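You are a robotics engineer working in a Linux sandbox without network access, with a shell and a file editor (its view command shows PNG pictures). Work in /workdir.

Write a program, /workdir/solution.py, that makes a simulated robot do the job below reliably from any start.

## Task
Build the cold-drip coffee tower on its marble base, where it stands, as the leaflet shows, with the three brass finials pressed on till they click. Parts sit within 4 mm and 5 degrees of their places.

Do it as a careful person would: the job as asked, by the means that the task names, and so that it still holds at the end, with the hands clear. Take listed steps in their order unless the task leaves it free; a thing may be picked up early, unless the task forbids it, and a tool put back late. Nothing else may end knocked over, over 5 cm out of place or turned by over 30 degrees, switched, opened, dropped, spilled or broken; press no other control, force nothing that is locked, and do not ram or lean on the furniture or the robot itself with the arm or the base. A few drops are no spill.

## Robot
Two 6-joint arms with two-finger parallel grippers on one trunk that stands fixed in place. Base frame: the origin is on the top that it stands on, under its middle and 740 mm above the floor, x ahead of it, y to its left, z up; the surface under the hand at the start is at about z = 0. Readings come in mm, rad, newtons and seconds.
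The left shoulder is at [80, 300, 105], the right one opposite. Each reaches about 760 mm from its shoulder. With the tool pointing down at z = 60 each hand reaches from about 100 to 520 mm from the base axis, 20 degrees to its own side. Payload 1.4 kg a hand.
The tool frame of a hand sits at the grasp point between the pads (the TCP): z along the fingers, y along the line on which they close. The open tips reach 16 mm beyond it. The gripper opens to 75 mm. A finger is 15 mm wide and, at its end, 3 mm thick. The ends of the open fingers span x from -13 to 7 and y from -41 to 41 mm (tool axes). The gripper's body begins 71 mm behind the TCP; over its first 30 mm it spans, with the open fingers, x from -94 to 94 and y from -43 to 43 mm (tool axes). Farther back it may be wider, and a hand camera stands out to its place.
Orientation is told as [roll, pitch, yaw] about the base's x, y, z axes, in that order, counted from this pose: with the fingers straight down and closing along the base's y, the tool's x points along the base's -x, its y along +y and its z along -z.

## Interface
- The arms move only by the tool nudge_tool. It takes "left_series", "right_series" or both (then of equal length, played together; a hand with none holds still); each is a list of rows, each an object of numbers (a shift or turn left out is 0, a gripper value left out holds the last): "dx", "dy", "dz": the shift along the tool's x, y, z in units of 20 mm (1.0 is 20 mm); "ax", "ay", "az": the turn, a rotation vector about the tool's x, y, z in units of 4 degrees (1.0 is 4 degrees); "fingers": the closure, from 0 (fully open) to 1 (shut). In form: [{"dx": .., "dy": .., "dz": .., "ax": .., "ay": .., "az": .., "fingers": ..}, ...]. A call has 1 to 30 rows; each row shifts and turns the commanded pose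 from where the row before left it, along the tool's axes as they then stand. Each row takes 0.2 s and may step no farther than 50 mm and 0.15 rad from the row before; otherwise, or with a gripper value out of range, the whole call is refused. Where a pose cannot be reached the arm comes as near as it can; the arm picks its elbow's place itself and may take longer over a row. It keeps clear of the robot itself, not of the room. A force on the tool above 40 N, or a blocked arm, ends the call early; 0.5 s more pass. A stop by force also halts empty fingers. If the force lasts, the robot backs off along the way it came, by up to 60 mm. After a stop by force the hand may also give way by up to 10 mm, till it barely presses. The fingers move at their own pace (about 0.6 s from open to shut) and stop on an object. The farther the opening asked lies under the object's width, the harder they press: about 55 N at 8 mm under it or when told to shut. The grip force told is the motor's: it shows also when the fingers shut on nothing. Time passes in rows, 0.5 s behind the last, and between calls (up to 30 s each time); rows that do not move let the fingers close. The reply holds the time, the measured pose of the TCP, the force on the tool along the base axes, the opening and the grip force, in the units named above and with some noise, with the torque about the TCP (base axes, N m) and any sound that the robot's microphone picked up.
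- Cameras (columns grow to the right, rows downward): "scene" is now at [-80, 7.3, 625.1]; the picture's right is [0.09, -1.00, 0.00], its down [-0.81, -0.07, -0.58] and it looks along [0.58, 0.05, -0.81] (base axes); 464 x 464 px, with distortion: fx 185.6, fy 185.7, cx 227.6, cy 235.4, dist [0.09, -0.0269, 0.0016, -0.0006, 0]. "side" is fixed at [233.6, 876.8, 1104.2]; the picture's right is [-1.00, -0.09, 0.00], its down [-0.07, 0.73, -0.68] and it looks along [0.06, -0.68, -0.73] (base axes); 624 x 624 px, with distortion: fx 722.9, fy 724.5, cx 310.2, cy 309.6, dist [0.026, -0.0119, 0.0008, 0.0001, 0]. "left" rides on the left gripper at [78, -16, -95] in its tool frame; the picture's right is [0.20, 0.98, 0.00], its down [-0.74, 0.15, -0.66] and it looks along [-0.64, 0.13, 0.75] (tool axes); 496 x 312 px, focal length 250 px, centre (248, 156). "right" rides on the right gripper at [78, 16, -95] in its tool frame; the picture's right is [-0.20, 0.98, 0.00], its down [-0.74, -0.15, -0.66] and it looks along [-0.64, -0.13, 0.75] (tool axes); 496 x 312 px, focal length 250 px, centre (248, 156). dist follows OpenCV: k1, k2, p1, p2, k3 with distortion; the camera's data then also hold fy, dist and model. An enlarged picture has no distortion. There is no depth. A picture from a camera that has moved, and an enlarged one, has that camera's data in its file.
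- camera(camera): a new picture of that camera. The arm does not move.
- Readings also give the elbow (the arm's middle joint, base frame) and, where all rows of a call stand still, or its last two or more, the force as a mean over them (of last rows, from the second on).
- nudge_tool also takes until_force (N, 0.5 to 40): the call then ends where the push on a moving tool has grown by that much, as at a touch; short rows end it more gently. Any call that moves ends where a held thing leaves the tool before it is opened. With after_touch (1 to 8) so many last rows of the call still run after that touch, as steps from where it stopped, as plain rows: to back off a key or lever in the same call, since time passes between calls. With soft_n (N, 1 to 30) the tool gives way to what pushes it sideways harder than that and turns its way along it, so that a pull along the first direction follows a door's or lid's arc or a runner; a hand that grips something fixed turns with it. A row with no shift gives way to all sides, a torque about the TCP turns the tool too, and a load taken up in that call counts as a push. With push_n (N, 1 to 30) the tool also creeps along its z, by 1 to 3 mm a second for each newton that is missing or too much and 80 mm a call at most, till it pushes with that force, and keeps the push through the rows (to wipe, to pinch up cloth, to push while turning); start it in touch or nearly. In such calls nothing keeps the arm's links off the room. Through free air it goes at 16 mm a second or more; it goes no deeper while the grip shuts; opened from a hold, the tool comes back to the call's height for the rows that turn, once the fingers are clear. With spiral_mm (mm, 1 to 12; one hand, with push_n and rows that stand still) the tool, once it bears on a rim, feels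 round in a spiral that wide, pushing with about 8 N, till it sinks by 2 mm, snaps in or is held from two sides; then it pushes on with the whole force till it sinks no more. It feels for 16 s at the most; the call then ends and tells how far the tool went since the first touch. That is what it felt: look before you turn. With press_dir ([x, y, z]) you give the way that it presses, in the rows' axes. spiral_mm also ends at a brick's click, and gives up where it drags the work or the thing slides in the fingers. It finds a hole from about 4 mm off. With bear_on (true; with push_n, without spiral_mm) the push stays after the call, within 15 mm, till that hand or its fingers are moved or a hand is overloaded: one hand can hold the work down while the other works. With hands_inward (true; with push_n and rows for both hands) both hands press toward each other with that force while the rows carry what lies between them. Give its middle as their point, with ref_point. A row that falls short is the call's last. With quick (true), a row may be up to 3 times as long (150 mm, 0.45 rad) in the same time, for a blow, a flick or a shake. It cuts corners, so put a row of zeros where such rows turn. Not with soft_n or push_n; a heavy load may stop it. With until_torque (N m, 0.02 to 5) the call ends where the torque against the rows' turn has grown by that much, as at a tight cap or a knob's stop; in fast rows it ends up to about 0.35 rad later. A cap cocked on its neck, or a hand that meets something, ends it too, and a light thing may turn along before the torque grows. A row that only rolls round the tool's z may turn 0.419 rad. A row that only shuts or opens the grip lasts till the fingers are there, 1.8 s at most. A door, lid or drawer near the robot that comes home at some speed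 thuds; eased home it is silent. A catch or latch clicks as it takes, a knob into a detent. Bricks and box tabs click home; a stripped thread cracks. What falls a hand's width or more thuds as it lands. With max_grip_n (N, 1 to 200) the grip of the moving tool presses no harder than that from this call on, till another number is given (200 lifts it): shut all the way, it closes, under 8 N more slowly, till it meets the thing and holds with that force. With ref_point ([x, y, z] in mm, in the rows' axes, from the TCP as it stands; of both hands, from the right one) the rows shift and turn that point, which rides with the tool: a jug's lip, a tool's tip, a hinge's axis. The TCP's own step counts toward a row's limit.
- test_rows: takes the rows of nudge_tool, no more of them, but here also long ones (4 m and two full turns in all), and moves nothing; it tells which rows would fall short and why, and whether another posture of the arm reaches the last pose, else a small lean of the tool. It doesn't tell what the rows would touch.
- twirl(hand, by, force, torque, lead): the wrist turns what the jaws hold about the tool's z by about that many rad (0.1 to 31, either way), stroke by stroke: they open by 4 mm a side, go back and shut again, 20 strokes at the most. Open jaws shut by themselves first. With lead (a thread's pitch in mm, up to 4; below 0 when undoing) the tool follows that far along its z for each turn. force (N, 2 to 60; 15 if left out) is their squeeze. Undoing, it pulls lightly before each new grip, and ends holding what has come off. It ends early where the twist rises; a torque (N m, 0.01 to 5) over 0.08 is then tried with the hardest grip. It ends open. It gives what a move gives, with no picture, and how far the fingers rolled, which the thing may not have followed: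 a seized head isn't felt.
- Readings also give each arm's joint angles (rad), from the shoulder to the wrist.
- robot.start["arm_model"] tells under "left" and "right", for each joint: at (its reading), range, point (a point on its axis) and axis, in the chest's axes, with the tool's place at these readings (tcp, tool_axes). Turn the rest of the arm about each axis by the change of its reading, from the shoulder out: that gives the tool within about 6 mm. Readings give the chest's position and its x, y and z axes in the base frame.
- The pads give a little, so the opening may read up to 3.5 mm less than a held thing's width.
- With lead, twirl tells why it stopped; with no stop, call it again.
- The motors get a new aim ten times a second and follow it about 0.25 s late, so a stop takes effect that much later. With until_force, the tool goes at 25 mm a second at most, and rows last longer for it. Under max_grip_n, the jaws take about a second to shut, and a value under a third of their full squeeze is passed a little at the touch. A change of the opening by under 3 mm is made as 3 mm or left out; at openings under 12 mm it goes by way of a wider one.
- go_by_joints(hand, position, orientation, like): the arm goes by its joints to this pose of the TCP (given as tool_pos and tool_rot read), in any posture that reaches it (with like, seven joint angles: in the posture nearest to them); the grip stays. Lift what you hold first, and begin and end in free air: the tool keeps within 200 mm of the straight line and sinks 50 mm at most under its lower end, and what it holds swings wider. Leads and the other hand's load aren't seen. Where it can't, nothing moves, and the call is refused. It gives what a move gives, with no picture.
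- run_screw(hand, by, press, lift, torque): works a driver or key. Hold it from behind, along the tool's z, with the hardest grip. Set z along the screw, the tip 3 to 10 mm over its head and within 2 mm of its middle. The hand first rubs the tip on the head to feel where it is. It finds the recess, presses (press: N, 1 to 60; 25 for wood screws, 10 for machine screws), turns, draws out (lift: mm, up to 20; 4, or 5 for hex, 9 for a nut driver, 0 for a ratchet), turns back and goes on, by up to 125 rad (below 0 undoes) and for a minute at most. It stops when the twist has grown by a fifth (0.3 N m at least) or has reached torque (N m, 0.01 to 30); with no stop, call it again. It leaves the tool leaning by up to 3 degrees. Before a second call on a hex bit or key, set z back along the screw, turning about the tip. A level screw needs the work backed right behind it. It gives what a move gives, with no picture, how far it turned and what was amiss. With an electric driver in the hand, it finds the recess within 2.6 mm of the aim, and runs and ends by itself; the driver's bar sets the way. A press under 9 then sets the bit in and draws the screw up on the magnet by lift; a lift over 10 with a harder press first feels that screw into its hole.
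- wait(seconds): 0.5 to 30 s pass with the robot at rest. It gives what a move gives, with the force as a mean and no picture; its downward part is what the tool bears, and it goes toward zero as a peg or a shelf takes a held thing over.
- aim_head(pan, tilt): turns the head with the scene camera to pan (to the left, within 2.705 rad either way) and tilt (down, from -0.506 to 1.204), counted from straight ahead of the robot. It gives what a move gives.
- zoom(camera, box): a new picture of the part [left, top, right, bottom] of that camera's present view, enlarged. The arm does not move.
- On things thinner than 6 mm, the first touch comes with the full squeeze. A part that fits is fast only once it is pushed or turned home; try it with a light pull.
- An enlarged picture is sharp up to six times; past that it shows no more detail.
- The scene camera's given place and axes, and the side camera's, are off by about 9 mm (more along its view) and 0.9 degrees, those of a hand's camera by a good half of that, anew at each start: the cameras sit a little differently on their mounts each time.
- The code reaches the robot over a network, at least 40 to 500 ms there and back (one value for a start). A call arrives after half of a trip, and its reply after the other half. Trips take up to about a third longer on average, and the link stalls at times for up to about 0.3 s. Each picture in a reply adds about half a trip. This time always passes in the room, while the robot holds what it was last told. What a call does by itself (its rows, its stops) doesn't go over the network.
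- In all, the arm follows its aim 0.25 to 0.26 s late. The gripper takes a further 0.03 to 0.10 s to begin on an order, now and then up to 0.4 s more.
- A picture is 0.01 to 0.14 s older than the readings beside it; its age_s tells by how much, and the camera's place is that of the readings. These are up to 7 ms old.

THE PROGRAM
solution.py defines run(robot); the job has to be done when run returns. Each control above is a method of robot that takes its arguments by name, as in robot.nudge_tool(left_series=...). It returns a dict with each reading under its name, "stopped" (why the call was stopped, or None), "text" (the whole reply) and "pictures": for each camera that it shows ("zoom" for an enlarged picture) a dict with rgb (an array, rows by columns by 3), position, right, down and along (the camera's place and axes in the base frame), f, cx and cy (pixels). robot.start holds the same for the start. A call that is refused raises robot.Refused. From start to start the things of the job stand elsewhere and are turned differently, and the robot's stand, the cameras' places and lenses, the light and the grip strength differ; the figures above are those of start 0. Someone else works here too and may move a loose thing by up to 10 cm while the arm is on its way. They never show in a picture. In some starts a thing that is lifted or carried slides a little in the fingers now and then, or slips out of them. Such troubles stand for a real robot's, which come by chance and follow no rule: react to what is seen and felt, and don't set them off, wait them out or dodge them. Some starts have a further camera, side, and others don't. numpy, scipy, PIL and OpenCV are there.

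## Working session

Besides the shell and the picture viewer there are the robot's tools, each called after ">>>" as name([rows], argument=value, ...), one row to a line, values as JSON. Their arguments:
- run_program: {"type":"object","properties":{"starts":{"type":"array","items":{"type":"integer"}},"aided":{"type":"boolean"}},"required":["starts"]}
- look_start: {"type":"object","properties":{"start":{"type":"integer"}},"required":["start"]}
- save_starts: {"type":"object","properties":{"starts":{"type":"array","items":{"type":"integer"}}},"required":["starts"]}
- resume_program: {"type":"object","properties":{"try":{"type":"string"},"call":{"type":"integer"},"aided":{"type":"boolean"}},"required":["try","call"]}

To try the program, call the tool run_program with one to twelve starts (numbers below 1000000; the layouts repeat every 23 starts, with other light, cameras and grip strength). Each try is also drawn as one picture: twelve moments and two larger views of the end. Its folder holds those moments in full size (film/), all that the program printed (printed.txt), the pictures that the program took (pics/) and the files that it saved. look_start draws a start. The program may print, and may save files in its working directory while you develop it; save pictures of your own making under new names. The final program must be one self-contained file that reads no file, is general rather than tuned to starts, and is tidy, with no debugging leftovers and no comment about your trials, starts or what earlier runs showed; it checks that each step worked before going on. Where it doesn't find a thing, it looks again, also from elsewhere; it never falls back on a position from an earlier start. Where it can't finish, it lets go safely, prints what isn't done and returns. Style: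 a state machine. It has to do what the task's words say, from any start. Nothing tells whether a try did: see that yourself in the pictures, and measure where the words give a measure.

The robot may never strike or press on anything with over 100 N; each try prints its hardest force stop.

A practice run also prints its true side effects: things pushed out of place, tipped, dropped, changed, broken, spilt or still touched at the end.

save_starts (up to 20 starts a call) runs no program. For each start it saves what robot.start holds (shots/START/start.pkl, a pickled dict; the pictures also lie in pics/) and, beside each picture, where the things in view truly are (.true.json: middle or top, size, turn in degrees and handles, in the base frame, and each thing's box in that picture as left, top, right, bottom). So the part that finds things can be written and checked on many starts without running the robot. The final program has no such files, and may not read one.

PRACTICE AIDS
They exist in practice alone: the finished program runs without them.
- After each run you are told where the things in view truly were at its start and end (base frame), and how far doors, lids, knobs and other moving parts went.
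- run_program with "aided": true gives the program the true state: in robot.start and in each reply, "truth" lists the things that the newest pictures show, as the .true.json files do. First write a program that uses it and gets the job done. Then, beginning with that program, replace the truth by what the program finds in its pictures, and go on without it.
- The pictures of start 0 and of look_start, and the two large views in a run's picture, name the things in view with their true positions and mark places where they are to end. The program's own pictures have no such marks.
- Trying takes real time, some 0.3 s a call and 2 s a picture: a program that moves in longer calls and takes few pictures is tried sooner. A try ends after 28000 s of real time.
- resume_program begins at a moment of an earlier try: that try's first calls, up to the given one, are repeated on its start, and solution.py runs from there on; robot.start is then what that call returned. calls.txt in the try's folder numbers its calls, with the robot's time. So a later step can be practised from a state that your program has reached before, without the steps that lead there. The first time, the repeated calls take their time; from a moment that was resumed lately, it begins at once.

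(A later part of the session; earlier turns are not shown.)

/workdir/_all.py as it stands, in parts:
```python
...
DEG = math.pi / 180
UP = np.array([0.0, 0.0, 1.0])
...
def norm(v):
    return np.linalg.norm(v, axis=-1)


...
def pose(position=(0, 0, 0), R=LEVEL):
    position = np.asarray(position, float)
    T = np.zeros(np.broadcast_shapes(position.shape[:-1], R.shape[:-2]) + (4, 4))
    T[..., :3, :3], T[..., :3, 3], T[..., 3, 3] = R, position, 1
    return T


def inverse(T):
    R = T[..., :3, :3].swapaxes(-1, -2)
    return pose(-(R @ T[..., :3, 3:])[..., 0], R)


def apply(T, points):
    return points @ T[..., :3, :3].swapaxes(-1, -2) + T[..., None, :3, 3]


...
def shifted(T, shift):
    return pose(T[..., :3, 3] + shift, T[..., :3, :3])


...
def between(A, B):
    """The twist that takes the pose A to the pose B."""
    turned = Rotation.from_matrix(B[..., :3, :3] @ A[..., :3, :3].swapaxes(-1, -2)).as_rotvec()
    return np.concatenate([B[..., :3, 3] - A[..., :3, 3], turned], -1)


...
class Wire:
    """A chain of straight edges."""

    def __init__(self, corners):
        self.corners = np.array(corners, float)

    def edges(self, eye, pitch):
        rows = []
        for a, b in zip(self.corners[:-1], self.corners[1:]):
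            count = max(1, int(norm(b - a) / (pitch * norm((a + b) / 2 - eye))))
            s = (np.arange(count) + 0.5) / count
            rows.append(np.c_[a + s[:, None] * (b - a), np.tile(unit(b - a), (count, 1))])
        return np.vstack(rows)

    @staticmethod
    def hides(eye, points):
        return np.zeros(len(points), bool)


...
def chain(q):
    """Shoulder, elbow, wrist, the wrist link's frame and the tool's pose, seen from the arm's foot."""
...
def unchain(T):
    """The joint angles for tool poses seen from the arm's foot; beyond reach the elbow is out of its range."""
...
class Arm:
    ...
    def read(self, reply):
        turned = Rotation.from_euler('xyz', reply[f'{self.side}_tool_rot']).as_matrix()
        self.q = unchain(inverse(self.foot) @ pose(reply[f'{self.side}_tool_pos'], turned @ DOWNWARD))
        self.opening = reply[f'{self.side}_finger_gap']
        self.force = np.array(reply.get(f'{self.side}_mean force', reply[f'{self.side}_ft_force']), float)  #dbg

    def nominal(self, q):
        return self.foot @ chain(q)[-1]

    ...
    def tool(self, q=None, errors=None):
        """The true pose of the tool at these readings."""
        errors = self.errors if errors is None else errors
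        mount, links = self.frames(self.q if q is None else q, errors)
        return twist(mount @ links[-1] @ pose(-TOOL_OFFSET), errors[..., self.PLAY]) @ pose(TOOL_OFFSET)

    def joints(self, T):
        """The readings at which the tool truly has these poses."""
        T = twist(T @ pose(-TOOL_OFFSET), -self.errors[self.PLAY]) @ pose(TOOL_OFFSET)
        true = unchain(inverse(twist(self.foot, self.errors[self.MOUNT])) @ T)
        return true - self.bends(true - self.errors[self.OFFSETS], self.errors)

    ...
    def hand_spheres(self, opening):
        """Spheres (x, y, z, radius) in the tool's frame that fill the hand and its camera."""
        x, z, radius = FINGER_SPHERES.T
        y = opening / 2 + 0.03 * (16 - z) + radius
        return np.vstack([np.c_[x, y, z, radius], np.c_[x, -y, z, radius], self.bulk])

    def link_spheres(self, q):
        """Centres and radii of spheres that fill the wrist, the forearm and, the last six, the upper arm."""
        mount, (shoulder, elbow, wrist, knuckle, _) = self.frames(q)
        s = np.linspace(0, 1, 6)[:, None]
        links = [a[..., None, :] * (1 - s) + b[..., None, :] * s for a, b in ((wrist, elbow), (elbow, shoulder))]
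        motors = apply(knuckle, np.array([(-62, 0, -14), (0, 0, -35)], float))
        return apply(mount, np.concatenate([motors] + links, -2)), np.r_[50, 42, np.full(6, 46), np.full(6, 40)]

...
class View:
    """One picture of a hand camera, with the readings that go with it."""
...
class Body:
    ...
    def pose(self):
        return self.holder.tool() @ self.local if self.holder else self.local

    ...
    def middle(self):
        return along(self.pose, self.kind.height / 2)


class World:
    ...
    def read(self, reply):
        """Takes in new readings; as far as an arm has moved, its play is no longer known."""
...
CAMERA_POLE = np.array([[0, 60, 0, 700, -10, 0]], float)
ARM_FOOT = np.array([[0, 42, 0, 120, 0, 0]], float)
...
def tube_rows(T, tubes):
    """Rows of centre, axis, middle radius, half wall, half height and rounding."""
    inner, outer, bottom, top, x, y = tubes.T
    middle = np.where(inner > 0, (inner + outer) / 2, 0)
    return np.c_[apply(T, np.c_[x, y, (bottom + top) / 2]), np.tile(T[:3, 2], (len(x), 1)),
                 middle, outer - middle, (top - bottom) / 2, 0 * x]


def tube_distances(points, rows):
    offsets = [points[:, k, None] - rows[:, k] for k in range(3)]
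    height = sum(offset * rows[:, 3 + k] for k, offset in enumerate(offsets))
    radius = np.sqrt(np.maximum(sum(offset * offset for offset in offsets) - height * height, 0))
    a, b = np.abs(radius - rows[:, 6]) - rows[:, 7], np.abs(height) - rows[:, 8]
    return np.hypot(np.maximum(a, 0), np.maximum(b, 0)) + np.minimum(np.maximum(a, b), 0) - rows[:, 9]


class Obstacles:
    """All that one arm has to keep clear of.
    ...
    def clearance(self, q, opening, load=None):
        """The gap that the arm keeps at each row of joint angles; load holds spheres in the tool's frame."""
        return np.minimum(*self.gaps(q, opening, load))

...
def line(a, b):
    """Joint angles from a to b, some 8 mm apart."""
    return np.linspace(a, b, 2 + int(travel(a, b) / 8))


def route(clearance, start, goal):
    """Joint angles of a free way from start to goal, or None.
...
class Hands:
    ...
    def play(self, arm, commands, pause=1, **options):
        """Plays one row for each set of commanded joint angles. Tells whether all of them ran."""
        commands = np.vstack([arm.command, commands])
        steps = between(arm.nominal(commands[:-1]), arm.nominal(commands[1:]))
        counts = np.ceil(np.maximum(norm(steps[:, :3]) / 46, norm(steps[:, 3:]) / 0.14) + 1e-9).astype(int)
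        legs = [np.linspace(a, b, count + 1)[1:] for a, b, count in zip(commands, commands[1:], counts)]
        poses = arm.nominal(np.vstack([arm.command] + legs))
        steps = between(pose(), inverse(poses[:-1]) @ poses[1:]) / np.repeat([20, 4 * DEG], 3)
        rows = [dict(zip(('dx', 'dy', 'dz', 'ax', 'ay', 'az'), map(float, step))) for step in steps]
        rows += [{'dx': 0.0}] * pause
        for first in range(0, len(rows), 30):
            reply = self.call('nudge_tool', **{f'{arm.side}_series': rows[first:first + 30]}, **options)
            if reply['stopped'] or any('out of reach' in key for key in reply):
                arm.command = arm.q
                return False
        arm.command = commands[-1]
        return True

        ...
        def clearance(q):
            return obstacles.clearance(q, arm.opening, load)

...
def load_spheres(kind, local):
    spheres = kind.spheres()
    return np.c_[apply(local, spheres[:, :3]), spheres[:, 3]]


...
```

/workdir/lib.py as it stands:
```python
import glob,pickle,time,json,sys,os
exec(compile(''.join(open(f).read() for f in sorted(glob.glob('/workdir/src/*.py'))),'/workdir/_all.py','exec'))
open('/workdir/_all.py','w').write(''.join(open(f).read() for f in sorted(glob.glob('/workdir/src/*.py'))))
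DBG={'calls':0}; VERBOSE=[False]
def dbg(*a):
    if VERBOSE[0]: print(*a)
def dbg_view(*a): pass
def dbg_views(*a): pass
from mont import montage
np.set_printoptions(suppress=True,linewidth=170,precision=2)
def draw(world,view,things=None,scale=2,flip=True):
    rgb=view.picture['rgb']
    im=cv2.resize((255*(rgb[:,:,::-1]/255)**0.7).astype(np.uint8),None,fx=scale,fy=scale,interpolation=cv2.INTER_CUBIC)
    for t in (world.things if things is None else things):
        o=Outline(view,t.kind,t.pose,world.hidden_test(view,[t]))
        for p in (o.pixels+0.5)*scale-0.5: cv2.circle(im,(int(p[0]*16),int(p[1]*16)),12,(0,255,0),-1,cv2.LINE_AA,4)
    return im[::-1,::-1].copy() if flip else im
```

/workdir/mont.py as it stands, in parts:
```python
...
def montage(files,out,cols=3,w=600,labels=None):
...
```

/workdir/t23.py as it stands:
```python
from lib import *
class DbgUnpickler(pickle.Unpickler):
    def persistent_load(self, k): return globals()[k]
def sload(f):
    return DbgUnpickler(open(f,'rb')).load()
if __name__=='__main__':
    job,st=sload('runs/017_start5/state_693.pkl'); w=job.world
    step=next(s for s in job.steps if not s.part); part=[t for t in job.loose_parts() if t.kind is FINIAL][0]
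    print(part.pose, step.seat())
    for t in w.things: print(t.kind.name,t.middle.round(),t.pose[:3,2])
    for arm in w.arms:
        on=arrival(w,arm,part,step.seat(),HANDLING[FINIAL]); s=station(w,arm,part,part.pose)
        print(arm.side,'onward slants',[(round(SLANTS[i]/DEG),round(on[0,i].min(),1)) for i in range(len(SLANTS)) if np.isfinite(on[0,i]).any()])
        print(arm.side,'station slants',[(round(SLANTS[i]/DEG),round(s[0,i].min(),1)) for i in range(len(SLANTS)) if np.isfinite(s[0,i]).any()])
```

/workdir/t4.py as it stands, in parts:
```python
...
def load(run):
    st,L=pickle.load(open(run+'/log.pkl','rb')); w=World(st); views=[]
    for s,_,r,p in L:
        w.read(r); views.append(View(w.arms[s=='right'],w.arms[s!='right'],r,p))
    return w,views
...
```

```bash
cd /workdir; cat > t25.py <<'EOF'
exec(open('t23.py').read().split("if __name__")[0])
def nearest(w,arm,q=None):
    q=arm.q if q is None else q
    sp=arm.hand_spheres(arm.opening); pts=apply(arm.tool(q),sp[:,:3]); c,r=arm.link_spheres(q)
    P=np.vstack([pts,c]); R=np.r_[sp[:,3],r]; out=[]
    for t in w.things:
        if t.holder is arm: continue
        d=tube_distances(P,tube_rows(t.pose,t.kind.tubes)).min(1)-R; i=d.argmin()
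        out.append((round(d[i],1),t.kind.name,t.middle.round(),i if i<len(sp) else 'link%d'%(i-len(sp)),sp[i] if i<len(sp) else ''))
    return sorted(out,key=lambda x:x[0])[:3]
if __name__=='__main__':
    job,st=sload('runs/018_start41/state_1306.pkl'); w=job.world
    for arm in w.arms:
        print(arm.side,arm.q,arm.tool()[:3,3],arm.tool()[:3,2],'sag',arm.sag/DEG); [print('  ',n) for n in nearest(w,arm)]
    print(w.uncharted); print({k:v for k,v in w.readings.items() if k.startswith('left')})
EOF
python t25.py; sed -n '1298,1310p' runs/018_start41/calls.txt
```

```text
left [0.11 0.07 1.32 1.5  0.23 1.7 ] [399.21 341.8  244.7 ] [ 0.34 -0.19 -0.92] sag [-0.78 -0.35  0.9   1.11 -1.31 -0.94]
   (np.float64(99.6), 'shelf', array([388.,  98., 268.]), np.int64(45), array([-88.  , -51.72, -63.  ,  12.  ]))
   (np.float64(99.6), 'finial', array([357., 152., 286.]), np.int64(47), array([-89., -11., -81.,  14.]))
   (np.float64(107.9), 'short post', array([357., 151., 221.]), np.int64(45), array([-88.  , -51.72, -63.  ,  12.  ]))
right [-0.01 -0.28  1.52  1.33 -0.01 -0.  ] [ 313.57 -303.72  269.92] [ 0.53 -0.01 -0.85] sag [ 0.23  0.12 -0.4   0.1  -0.15  0.02]
   (np.float64(183.7), 'mat', array([386.,  98.,  26.]), 'link13', '')
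   (np.float64(270.1), 'shelf', array([388.,  98., 268.]), np.int64(20), array([-35.  ,  54.66, -61.  ,  15.  ]))
   (np.float64(273.7), 'finial', array([357.,  46., 287.]), np.int64(20), array([-35.  ,  54.66, -61.  ,  15.  ]))
[array([[  200., -2000.,  -500.],
       [ 2000.,  2000.,   155.]])]
{'left_tool_pos': [393.1, 340.9, 234.5], 'left_tool_rot': [0.285, -0.189, -1.647], 'left_ft_force': [-0.3, 0.4, 1.2], 'left_ft_torque': [0.01, 0.02, 0.05], 'left_finger_gap': 74.7, 'left_gripper_force': 0.1, 'left_joint angles': [-0.108, 0.07, 0.0, 1.319, 1.499, 1.34, -1.7], 'left_elbow': [97.9, 303.9, 368.1], "left joints allow a turn about the tool's z of": [0.175, -0.524]}
1298 2289.5 s camera
1299 2305.2 s nudge_tool
1300 2309.5 s nudge_tool
1301 2310.5 s wait
1302 2310.6 s camera
1303 2317.0 s nudge_tool
1304 2318.2 s wait
1305 2318.2 s camera
1306 2322.2 s nudge_tool
1307 2329.6 s nudge_tool
1308 2330.4 s nudge_tool
1309 2331.5 s wait
1310 2331.6 s camera
```

```bash
cd /workdir; ls runs/018_start41/pics | tail -3; ls runs/018_start41/pics | wc -l; ls runs/018_start41/pics | grep -n "130[0-9]\|13[01]" | head
```

```text
994_right.png
995_zoom.json
995_zoom.png
806
219:1300_zoom.json
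220:1300_zoom.png
221:1304_right.json
222:1304_right.png
223:1308_right.json
224:1308_right.png
225:1311_right.json
226:1311_right.png
227:1315_left.json
228:1315_left.png
```

```bash
cd /workdir; ls runs/018_start41/pics/*.png | sed 's/.*\///' | sort -n | tail -48 | tr '\n' ' '; cat runs/018_start41/pics/1304_right.json
```

```text
1336_left.png 1339_left.png 1343_right.png 1347_right.png 1350_right.png 1353_right.png 1356_right.png 1359_right.png 1362_right.png 1366_left.png 1369_left.png 1374_left.png 1378_left.png 1381_left.png 1384_left.png 1387_left.png 1391_left.png 1396_left.png 1400_left.png 1403_left.png 1407_left.png 1410_left.png 1414_left.png 1417_left.png 1420_left.png 1423_left.png 1427_right.png 1430_right.png 1433_right.png 1436_right.png 1439_right.png 1442_right.png 1445_right.png 1450_left.png 1454_left.png 1457_left.png 1460_left.png 1463_left.png 1466_left.png 1469_left.png 1472_left.png 1476_right.png 1479_right.png 1482_right.png 1485_right.png 1488_right.png 1491_right.png 1495_right.png {"position": [484.9, -226.5, 243.6], "right": [-0.896, -0.3401, -0.2854], "down": [-0.4311, 0.5124, 0.7427], "along": [-0.1064, 0.7886, -0.6057], "f": 250.3, "cx": 248.0, "cy": 156.0, "age_s": 0.034}
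```

```bash
cd /workdir; cat > t26.py <<'EOF'
exec(open('t25.py').read().split("if __name__=='__main__':\n    job")[0])
job,st=sload('runs/018_start41/state_1306.pkl'); w=job.world; arm=w.arms[0]
ims=[]
for n in (1366,1369,1374):
    d=json.load(open(f'runs/018_start41/pics/{n}_left.json')); C=pose(d['position'],np.transpose([d['right'],d['down'],d['along']]))
    q=unchain(inverse(arm.foot)@C@inverse(arm.camera_mount)); print(n,q,arm.tool(q)[:3,3],arm.tool(q)[:3,2]); [print('  ',x) for x in nearest(w,arm,q)]
    ims.append(cv2.imread(f'runs/018_start41/pics/{n}_left.png')[::-1,::-1].copy())
montage(ims,'v/m1.png',3,480)
print([(a.round(),e.round()) for a,e in job.eyes.aims[-4:]])
EOF
python t26.py
```

```text
1366 [-0.86 -0.07  1.49  1.31 -0.17 -1.82] [267.    14.11 260.61] [ 0.44 -0.25 -0.86]
   (np.float64(26.0), 'water tank', array([387.,  98., 295.]), np.int64(45), array([-88.  , -51.72, -63.  ,  12.  ]))
   (np.float64(34.0), 'finial', array([357.,  46., 287.]), np.int64(38), array([-38.  , -47.76, -31.  ,   9.  ]))
   (np.float64(38.3), 'shelf', array([388.,  98., 268.]), np.int64(35), array([-29.  , -44.37, -18.  ,   6.  ]))
1369 [-1.14 -1.02  2.11  1.43 -0.43  0.41] [162.54 248.25 222.54] [ 0.63 -0.36 -0.69]
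   (np.float64(164.1), 'shelf', array([388.,  98., 268.]), np.int64(1), array([-5.  , 39.41, 14.  ,  2.  ]))
   (np.float64(172.3), 'short post', array([357., 151., 221.]), np.int64(1), array([-5.  , 39.41, 14.  ,  2.  ]))
   (np.float64(175.8), 'finial', array([357., 152., 286.]), np.int64(1), array([-5.  , 39.41, 14.  ,  2.  ]))
1374 [-1.11 -0.23  1.78  1.16 -0.44 -1.95] [222.99  12.31 230.54] [ 0.58 -0.21 -0.78]
   (np.float64(60.5), 'shelf', array([388.,  98., 268.]), np.int64(45), array([-88.  , -51.72, -63.  ,  12.  ]))
   (np.float64(77.3), 'finial', array([357.,  46., 287.]), np.int64(45), array([-88.  , -51.72, -63.  ,  12.  ]))
   (np.float64(85.2), 'water tank', array([387.,  98., 295.]), np.int64(45), array([-88.  , -51.72, -63.  ,  12.  ]))
[(array([220,  60,  20]), array([ 104., -140.,  350.])), (array([420,  20,  20]), array([197., -40., 350.])), (array([420,  20,  20]), array([ 82., 358., 243.])), (array([520, 200,  20]), array([377., 447., 305.]))]
```

View /workdir/v/m1.png

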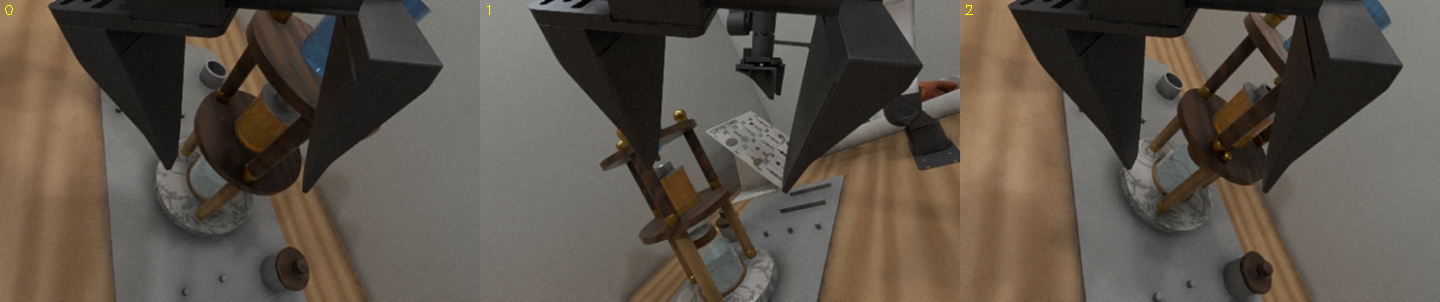

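```bash
cd /workdir; cat > t26.py <<'EOF'
exec(open('t25.py').read().split("if __name__=='__main__':\n    job")[0])
job,st=sload('runs/018_start41/state_1306.pkl'); w=job.world; arm=w.arms[0]
d=json.load(open(f'runs/018_start41/pics/1369_left.json')); C=pose(d['position'],np.transpose([d['right'],d['down'],d['along']]))
q=unchain(inverse(arm.foot)@C@inverse(arm.camera_mount)); print(chain(q)[3][:3,3])
ob=Obstacles(w,arm)
for x in line(q,arm.q)[::8]: print(x,arm.tool(x)[:3,3].round(),ob.clearance(x[None],75).round(),nearest(w,arm,x)[0])
EOF
python t26.py | sed 's/np.float64//g;s/np.int64//g;s/array//g'
```

```text
[ 12.   -26.19 349.18]
[-1.14 -1.02  2.11  1.43 -0.43  0.41] [163. 248. 223.] [60.] ((164.1), 'shelf', ([388.,  98., 268.]), (1), ([-5.  , 39.41, 14.  ,  2.  ]))
[-1.05 -0.94  2.05  1.43 -0.38  0.5 ] [170. 246. 232.] [60.] ((154.9), 'shelf', ([388.,  98., 268.]), (1), ([-5.  , 39.41, 14.  ,  2.  ]))
[-0.96 -0.86  2.    1.44 -0.33  0.59] [179. 244. 240.] [60.] ((144.6), 'shelf', ([388.,  98., 268.]), (1), ([-5.  , 39.41, 14.  ,  2.  ]))
[-0.87 -0.78  1.94  1.44 -0.29  0.69] [191. 241. 248.] [60.] ((133.2), 'shelf', ([388.,  98., 268.]), (9), ([-22.  ,  42.07,  -8.  ,   4.  ]))
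[-0.78 -0.7   1.88  1.45 -0.24  0.78] [204. 240. 254.] [60.] ((120.4), 'shelf', ([388.,  98., 268.]), (9), ([-22.  ,  42.07,  -8.  ,   4.  ]))
[-0.69 -0.62  1.83  1.45 -0.19  0.87] [220. 239. 259.] [60.] ((107.3), 'shelf', ([388.,  98., 268.]), (12), ([-29.  ,  44.37, -18.  ,   6.  ]))
[-0.6  -0.55  1.77  1.46 -0.14  0.97] [237. 240. 263.] [60.] ((94.6), 'shelf', ([388.,  98., 268.]), (12), ([-29.  ,  44.37, -18.  ,   6.  ]))
[-0.51 -0.47  1.71  1.46 -0.1   1.06] [257. 243. 266.] [60.] ((80.6), 'finial', ([357., 152., 286.]), (15), ([-38.  ,  47.76, -31.  ,   9.  ]))
[-0.42 -0.39  1.66  1.47 -0.05  1.15] [277. 249. 267.] [60.] ((68.8), 'finial', ([357., 152., 286.]), (15), ([-38.  ,  47.76, -31.  ,   9.  ]))
[-0.33 -0.31  1.6   1.47 -0.    1.25] [298. 257. 266.] [60.] ((60.3), 'finial', ([357., 152., 286.]), (22), ([-88.  ,  51.72, -63.  ,  12.  ]))
[-0.24 -0.23  1.54  1.48  0.05  1.34] [320. 268. 265.] [53.] ((53.5), 'finial', ([357., 152., 286.]), (22), ([-88.  ,  51.72, -63.  ,  12.  ]))
[-0.15 -0.16  1.49  1.48  0.09  1.43] [342. 282. 262.] [56.] ((56.2), 'finial', ([357., 152., 286.]), (22), ([-88.  ,  51.72, -63.  ,  12.  ]))
[-0.06 -0.08  1.43  1.49  0.14  1.52] [363. 300. 257.] [60.] ((69.4), 'finial', ([357., 152., 286.]), (22), ([-88.  ,  51.72, -63.  ,  12.  ]))
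[0.03 0.   1.37 1.49 0.19 1.62] [383. 321. 251.] [60.] ((82.5), 'finial', ([357., 152., 286.]), (47), ([-89., -11., -81.,  14.]))
```

View /workdir/runs/018_start41/film.png

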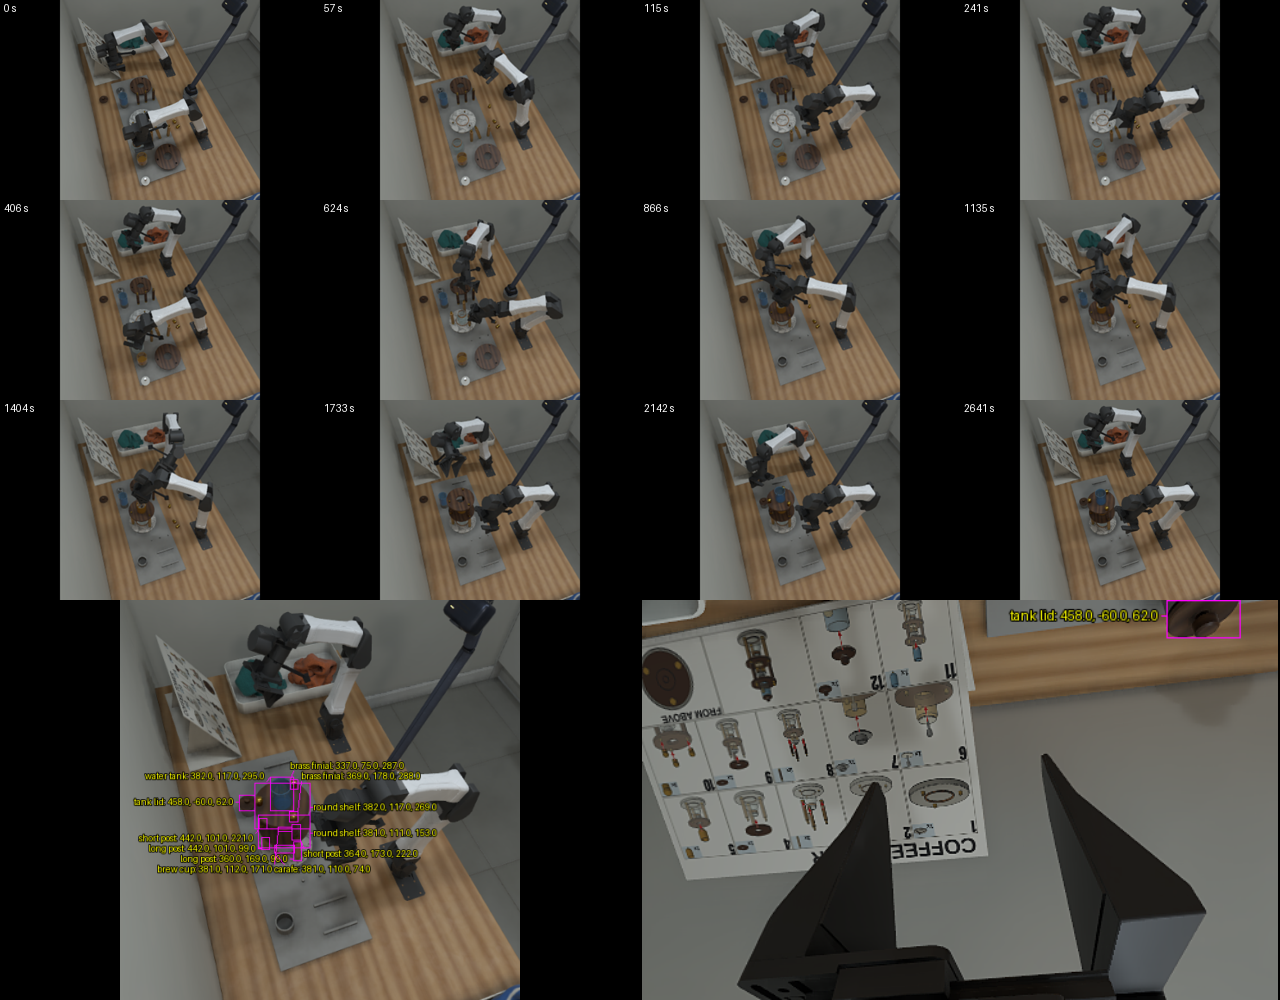

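```bash
cd /workdir; cat > t26.py <<'EOF'
exec(open('t25.py').read().split("if __name__=='__main__':\n    job")[0])
job,st=sload('runs/018_start41/state_1306.pkl'); w=job.world; arm=w.arms[0]; ims=[]
for n in (1366,1369,1374):
    d=json.load(open(f'runs/018_start41/pics/{n}_left.json')); C=pose(d['position'],np.transpose([d['right'],d['down'],d['along']]))
    arm.q=unchain(inverse(arm.foot)@C@inverse(arm.camera_mount))
    v=View(arm,w.arms[1],None,dict(d,rgb=cv2.imread(f'runs/018_start41/pics/{n}_left.png')[:,:,::-1].copy()))
    ims.append(draw(w,v,scale=2))
montage(ims[1:],'v/m1.png',2,760)
import pickle
st=pickle.load(open('shots/0/start.pkl','rb')) if os.path.exists('shots/0/start.pkl') else None
print([(j['range']) for j in st['arm_model']['left']['joints']] if st and 'joints' in st['arm_model']['left'] else st['arm_model']['left'])
EOF
python t26.py | cut -c1-900
```

```text
{'at': [0.00698, 0.43912, 0.0, 1.32244, 1.39696, 1.56853, 0.00838], 'range': [[-2.58309, 3.01942], [-1.53589, 2.05949], [0.0, 0.0], [0.03491, 3.05433], [-1.53589, 1.53589], [0.03491, 3.10669], [-2.05949, 2.05949]], 'point': [[60.0, 300.0, -40.9], [80.0, 299.8, 0.0], [80.0, 299.8, 0.0], [192.2, 299.1, 239.0], [444.2, 297.3, 251.4], [482.4, 297.1, 176.8], [442.3, 297.3, 142.1]], 'axis': [[0.0, 0.0, -1.0], [0.0069, 1.0, 0.0], [0.0, 0.0, 0.0], [0.0069, 1.0, 0.0], [0.0069, 1.0, 0.0], [0.9998, -0.0069, -0.0169], [0.0169, 0.0022, 0.9999]], 'slides': [False, False, False, False, False, False, False], 'tcp': [396.1, 296.9, 11.9], 'tool_axes': [[-0.9999, -0.0014, 0.0169], [-0.0014, 1.0, -0.0022], [-0.0169, -0.0022, -0.9999]]}
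```

View /workdir/v/m1.png

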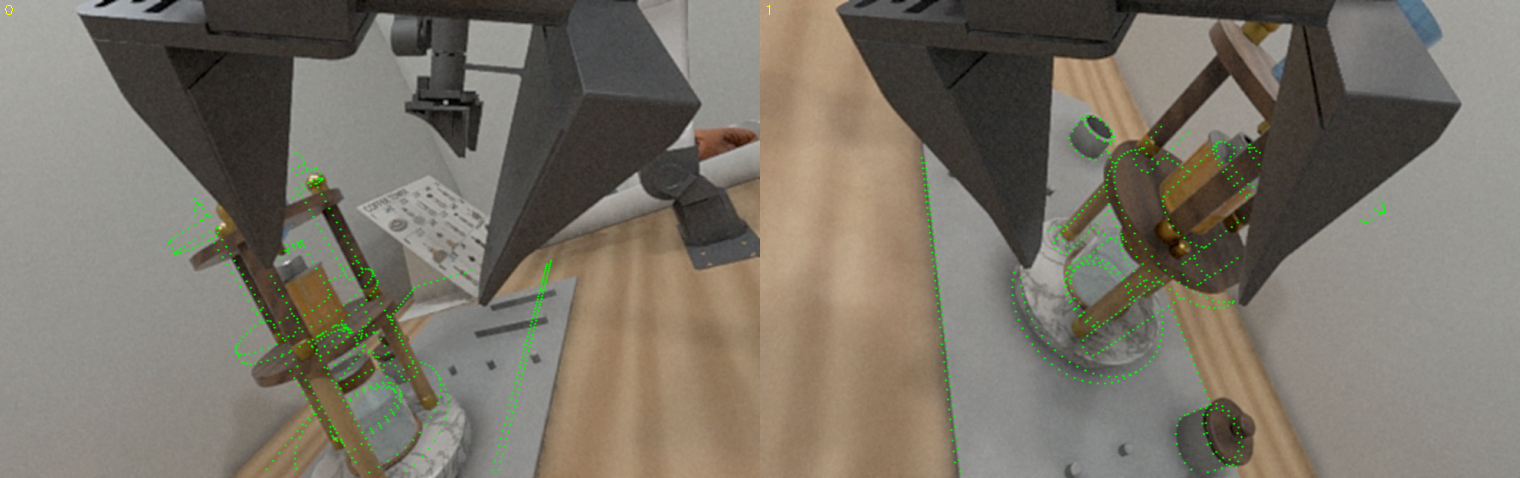

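```bash
cd /workdir; cat > t26.py <<'EOF'
exec(open('t25.py').read().split("if __name__=='__main__':\n    job")[0])
def out(q): return np.hypot(*chain(q)[3][:2,3])
job,st=sload('runs/018_start44/state_932.pkl'); w=job.world; arm=job.plan.arm
job2,_=sload('runs/018_start44/state_940.pkl'); g=job2.plan.arm.q
s=arm.joints(shifted(arm.tool(),14*UP)); print(s,g,out(s),out(g),'sag',arm.sag/DEG)
load=load_spheres(arm.held.kind,arm.held.local); ob=Obstacles(w,arm); cl=lambda q:ob.clearance(q,arm.opening,load)
print('straight',cl(line(s,g))[::3].round())
for k in range(4):
    way=route(cl,s,g); print(len(way),cl(way)[::4].round(),'out',min(out(q) for q in way).round(),'q5',np.abs(way[:,4]).max().round(2))
    print(arm.tool(way[::12])[:,:3,3].round().tolist())
print()
for r,n in [(24,None),(41,None),(44,697),(44,698),(44,752),(23,None)]:
    fs=sorted(glob.glob(f'runs/018_start{r}/state_*.pkl'),key=lambda f:int(f.split('_')[-1][:-4]))
    calls=[int(l.split('call=')[1]) for l,p in zip(open(f'runs/018_start{r}/log.txt').readlines()[2:],open(f'runs/018_start{r}/log.txt').readlines()) if 'out of reach' in p]
    why=[p.split('(row')[1][:90] for p in open(f'runs/018_start{r}/log.txt') if 'out of reach' in p]; side=[p.split("{'")[1][0] for p in open(f'runs/018_start{r}/log.txt') if 'out of reach' in p]
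    for c,y,sd in zip(calls,why,side):
        if n and c!=n: continue
        j,_=sload(f'runs/018_start{r}/state_{c}.pkl'); a=j.world.arms[sd=='r']
        print(r,c,sd,a.q,np.round(j.world.readings[a.side+'_joint angles'],2),'out',out(a.q).round(),y[y.index(':')+2:])
EOF
python t26.py | cut -c1-260
```

```text
[1.31 0.56 0.92 0.5  1.3  0.48] [ 1.23  0.39  1.74  1.04 -0.02 -0.27] 466.02056676945364 357.6644079518186 sag [-0.03  2.   -2.    4.   -1.51  1.95]
straight [ 13.  -5.  -9. -10.  -8.  -5.   1.   5. -10.  -5.  -0.   9.  16.  24.  32.  37.  28.  25.  19.  13.   8.]
76 [19. 33. 34. 35. 32. 32. 31. 29. 33. 42. 50. 51. 46. 42. 40. 55. 53. 41. 21.] out 358.0 q5 1.3
[[339.0, 154.0, 320.0], [324.0, 160.0, 334.0], [300.0, 166.0, 313.0], [260.0, 159.0, 291.0], [229.0, 135.0, 219.0], [209.0, 81.0, 114.0], [179.0, 6.0, 40.0]]
91 [15. 25. 35. 40. 42. 43. 44. 46. 47. 47. 47. 28. 36. 43. 42. 41. 40. 39. 38. 37. 45. 38. 18.] out 328.0 q5 1.29
[[340.0, 154.0, 316.0], [328.0, 145.0, 345.0], [308.0, 130.0, 372.0], [282.0, 117.0, 372.0], [248.0, 105.0, 257.0], [206.0, 60.0, 166.0], [159.0, -4.0, 107.0], [159.0, -18.0, 57.0]]
68 [15. 31. 31. 31. 23. 22. 27. 33. 34. 34. 37. 40. 43. 46. 44. 31. 17.] out 358.0 q5 1.28
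[[338.0, 159.0, 316.0], [311.0, 187.0, 315.0], [288.0, 175.0, 251.0], [260.0, 150.0, 193.0], [234.0, 99.0, 111.0], [197.0, 30.0, 50.0]]
102 [20. 36. 34. 35. 37. 39. 39. 39. 36. 42. 43. 41. 32. 29. 31. 38. 42. 44. 49. 53. 53. 55. 56. 56. 39. 14.] out 251.0 q5 1.29
[[339.0, 154.0, 320.0], [322.0, 136.0, 361.0], [296.0, 114.0, 338.0], [260.0, 80.0, 313.0], [213.0, 33.0, 291.0], [159.0, -22.0, 276.0], [165.0, -5.0, 209.0], [172.0, 3.0, 133.0], [173.0, -6.0, 57.0]]

24 78 l [-1.35 -0.87  2.3   1.47 -0.39 -1.44] [ 1.35 -0.87  0.    2.3   1.47  1.96  1.44] out 70.0 the arm would meet the robot's body; short by 11.0 mm and 0.105 rad)"} ["left hand ou
24 99 l [-0.77 -1.21  2.24  1.36 -0.54  0.27] [ 0.51 -1.24  0.    2.25  1.28  1.92 -0.47] out 1.0 joint 4 at its end (1 is at the shoulder); short by 4.0 mm and 0.035 rad)'} ['left han
24 123 l [-1.45 -0.71  2.31  1.31 -0.5  -0.38] [ 1.45 -0.7   0.    2.31  1.31  2.07  0.39] out 112.0 the arm would meet the robot's body; short by 3.0 mm and 0.052 rad)"} ["left hand out 
24 144 l [-1.01 -1.13  2.29  1.38 -0.62  0.05] [ 1.   -1.13  0.    2.29  1.37  2.18 -0.05] out 25.0 the arm would meet the robot's body; short by 6.0 mm and 0.052 rad)"} ["left hand out 
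41 77 l [-0.1  -0.95  2.24  1.49  0.2  -0.17] [ 0.1  -0.95  0.    2.24  1.48  1.37  0.18] out 50.0 the arm would meet the robot's body; short by 6.0 mm and 0.07 rad)"} ["left hand out 
41 97 l [ 1.24 -0.9   2.37  1.44  0.68  1.17] [-1.23 -0.9   0.    2.37  1.44  0.89 -1.17] out 68.0 the arm would meet the robot's body; short by 5.0 mm and 0.105 rad)"} ["left hand out 
41 1332 l [-1.4  -0.83  2.39  1.37 -0.52 -0.61] [ 1.4  -0.83  0.    2.4   1.37  2.1   0.61] out 85.0 the arm would meet the robot's body; short by 5.0 mm and 0.105 rad)", 'stops so far': 
44 697 l [-1.4  -0.42  2.59  1.11 -0.41  1.26] [ 1.4  -0.42  0.    2.59  1.12  1.98 -1.26] out 139.0 the arm would meet the robot's body; short by 4.0 mm and 0.0 rad)"} ["left hand out of
44 698 l [-1.18 -0.52  2.3   1.42 -0.54  0.13] [ 1.18 -0.52  0.    2.3   1.42  2.11 -0.13] out 138.0 the arm would meet the robot's body; short by 7.0 mm and 0.087 rad)"} ["left hand out
44 752 l [-1.45 -0.37  2.57  1.13 -0.48  1.21] [ 1.45 -0.37  0.    2.57  1.13  2.05 -1.2 ] out 144.0 the arm would meet the robot's body; short by 3.0 mm and 0.0 rad)"} ["left hand out of
23 941 l [-0.64 -1.11  2.05  1.38  0.02  0.91] [ 0.88 -1.11  0.    2.05  1.39  1.73 -0.74] out 0.0 joint 4 at its end (1 is at the shoulder); short by 5.0 mm and 0.017 rad)'} ['left han
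23 1066 l [ 0.88 -1.05  2.3   1.35  0.43  0.65] [-0.88 -1.05  0.    2.3   1.35  1.14 -0.65] out 43.0 the arm would meet the robot's body; short by 16.0 mm and 0.052 rad)"} ["left hand ou
23 1111 r [ 0.74 -0.91  2.29  1.47  0.54 -0.18] [ 0.74 -0.91  0.    2.29  1.47  2.11 -0.18] out 61.0 the arm would meet the robot's body; short by 4.0 mm and 0.07 rad)"} ["right hand out 
```

```bash
cd /workdir; cat > t26.py <<'EOF'
exec(open('t25.py').read().split("if __name__=='__main__':\n    job")[0])
def cs(a,q): d=between(a.nominal(q),a.nominal(q+a.sag)); return d[:3].round(1),(d[3:]/DEG).round(1)
job,st=sload('runs/018_start44/state_932.pkl'); a=job.plan.arm
print(cs(a,a.q),cs(a,np.array([1.27,.45,1.3,.8,.6,.1])))
for f in sorted(glob.glob('runs/018_start30/state_*.pkl'),key=lambda f:int(f.split('_')[-1][:-4])):
    j,st=sload(f)
    if st=='SEAT': a=j.plan.arm; print(j.step.name,a.side[0],*cs(a,a.q),(a.sag/DEG).round(1),a.q)
for r,c,sd in [(24,78,0),(24,123,0),(24,144,0),(41,77,0),(41,97,0),(41,1332,0),(44,697,0),(44,698,0),(44,752,0),(23,1066,0),(23,1111,1)]:
    j,_=sload(f'runs/018_start{r}/state_{c}.pkl'); arm=j.world.arms[sd]; q=arm.q[None]
    sp=arm.hand_spheres(arm.opening); p=apply(arm.tool(q),sp[:,:3])[0]; c_,rad=arm.link_spheres(q)
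    foot=tube_distances(p,tube_rows(arm.foot,ARM_FOOT))[:,0]-sp[:,3]; U=norm(p[:,None]-c_[0,-6:])-sp[:,3,None]-40; pole=tube_distances(np.vstack([p,c_[0]]),tube_rows(pose(),CAMERA_POLE))[:,0]-np.r_[sp[:,3],rad]
    i,k=np.unravel_index(U.argmin(),U.shape)
    print(r,c,'foot %.0f'%foot.min(),foot.argmin(),'upper %.0f'%U.min(),i,k,'pole %.0f'%pole.min(),len(sp),apply(inverse(arm.foot),p[-1:]).round())
EOF
python t26.py | cut -c1-200
```

```text
(array([ -0.2,   6.5, -14.2]), array([-1.8,  1.7,  1.1])) (array([ -5.8,  -2.8, -12.1]), array([-2.2,  2.9, -0.6]))
carafe l [ 1.6 -2.3  5.2] [-0.7 -0.8 -0.1] [-0.1 -0.3 -0.2 -0.6  0.   0. ] [-0.74  0.23  1.7   0.38 -0.13 -0.07]
long post 1 l [2.5 0.7 2.7] [-0.3 -0.5  0. ] [ 0.3 -0.1 -0.1 -0.5  0.1  0.2] [-0.64  0.34  1.54  0.33 -0.07  0.  ]
long post 3 r [1.7 0.7 3.1] [ 0.6 -0.6 -0.1] [-0.1 -0.2 -0.1 -0.6  0.  -0.1] [0.87 0.01 2.06 0.19 0.7  0.5 ]
long post 2 l [ 2.5 -2.1  4. ] [-0.7 -0.6 -0.1] [ 0.1  0.1 -0.4 -0.6  0.3 -0. ] [-0.7  -0.13  2.24 -0.07 -0.13 -0.01]
lower shelf l [ 2.4 -2.7  1.9] [-0.7 -0.5 -0. ] [-0.   0.1 -0.2 -0.7  0.2 -0.1] [-0.68  0.26  1.35  0.83 -0.26 -0.28]
brew cup l [ 0.5 -1.3  6.2] [-0.8 -1.  -0.1] [-0.  -0.4 -0.  -0.8  0.1  0. ] [-0.68  0.15  1.42  0.57  0.09  0.15]
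filter disc l [ 1.5 -1.1  3.2] [-0.6 -0.5 -0. ] [ 0.1 -0.  -0.4 -0.4  0.2 -0.1] [-0.68  0.47  0.7   1.21  0.09  0.15]
drip screen r [ 3.1 -3.1  2. ] [-0.2 -0.8 -0.5] [-0.3 -0.3  0.1 -0.4  0.6 -0.4] [ 0.66  0.28  1.11  0.92 -0.1  -0.14]
short post 1 l [2.2 0.9 6.6] [-0.7 -1.1  0.1] [ 0.2 -0.4 -0.1 -0.8  0.1  0.1] [-0.57  0.34  1.14  0.64  0.19  0.21]
short post 2 r [ 1.9 -1.9  1.6] [-0.3 -0.7 -0.3] [-0.1 -0.2  0.1 -0.4  0.5 -0.5] [0.91 0.12 1.54 0.41 0.32 0.16]
short post 3 r [ 2.5 -2.4  1.5] [-0.4 -0.7 -0.4] [-0.2 -0.  -0.1 -0.1  0.5 -0.5] [ 0.57 -0.09  1.7   0.53 -0.19 -0.17]
upper shelf r [ 1.9 -1.9  4.9] [ 0.2 -1.1 -0.4] [-0.1 -0.3 -0.2 -0.5  0.5 -0.1] [0.67 0.44 0.61 1.31 0.27 0.26]
finial 1 l [1.3 2.7 4.2] [-0.3 -0.8  0.3] [ 0.4 -0.3 -0.  -0.7  0.  -0.1] [-0.31  0.4   1.21  0.21  1.25  0.37]
finial 2 r [ 1.4 -1.9  0.3] [ 0.1 -0.2 -0.7] [-0.2  0.1  0.1 -0.9  0.5 -0.5] [ 1.16  0.14  1.73 -0.4   1.14 -0.09]
finial 3 r [ 1.3 -1.7  0.9] [-0.1 -0.4 -0.3] [-0.3 -0.  -0.2  0.2  0.  -0.4] [ 0.26 -0.17  1.92 -0.07 -1.06 -0.16]
water tank r [ 0.8 -1.3  8.8] [ 0.6 -1.6 -0.2] [-0.  -0.4 -0.4 -0.9  0.3 -0.4] [ 0.64  0.11  1.13  0.64 -0.14 -0.12]
lid r [ 1.  -2.9  5.1] [-0.  -0.9 -0.3] [-0.2  0.3 -1.5  0.5  0.3 -0.5] [ 0.64  0.32  0.63  1.08 -0.14 -0.12]
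24 78 foot 29 10 upper 16 16 5 pole 90 75 [[ -75. -126.  207.]]
24 123 foot 39 74 upper 7 74 4 pole 48 75 [[-34. -37. 179.]]
24 144 foot 52 74 upper -2 74 3 pole 156 75 [[ -9.  44. 193.]]
41 77 foot 31 0 upper 17 74 3 pole 169 75 [[-49. -42. 223.]]
41 97 foot 30 74 upper 11 74 5 pole 22 75 [[-43.  65. 157.]]
41 1332 foot 23 74 upper 3 74 4 pole 64 75 [[-51. -33. 160.]]
44 697 foot 38 43 upper 25 43 5 pole 34 75 [[135. -55. 183.]]
44 698 foot 48 39 upper -7 74 3 pole 74 75 [[ 23.   2. 223.]]
44 752 foot 42 43 upper 29 43 5 pole 22 75 [[129. -62. 192.]]
23 1066 foot 42 74 upper 11 74 4 pole 47 75 [[-32.  27. 183.]]
23 1111 foot 38 13 upper 5 74 3 pole 153 75 [[-10. -54. 219.]]
```

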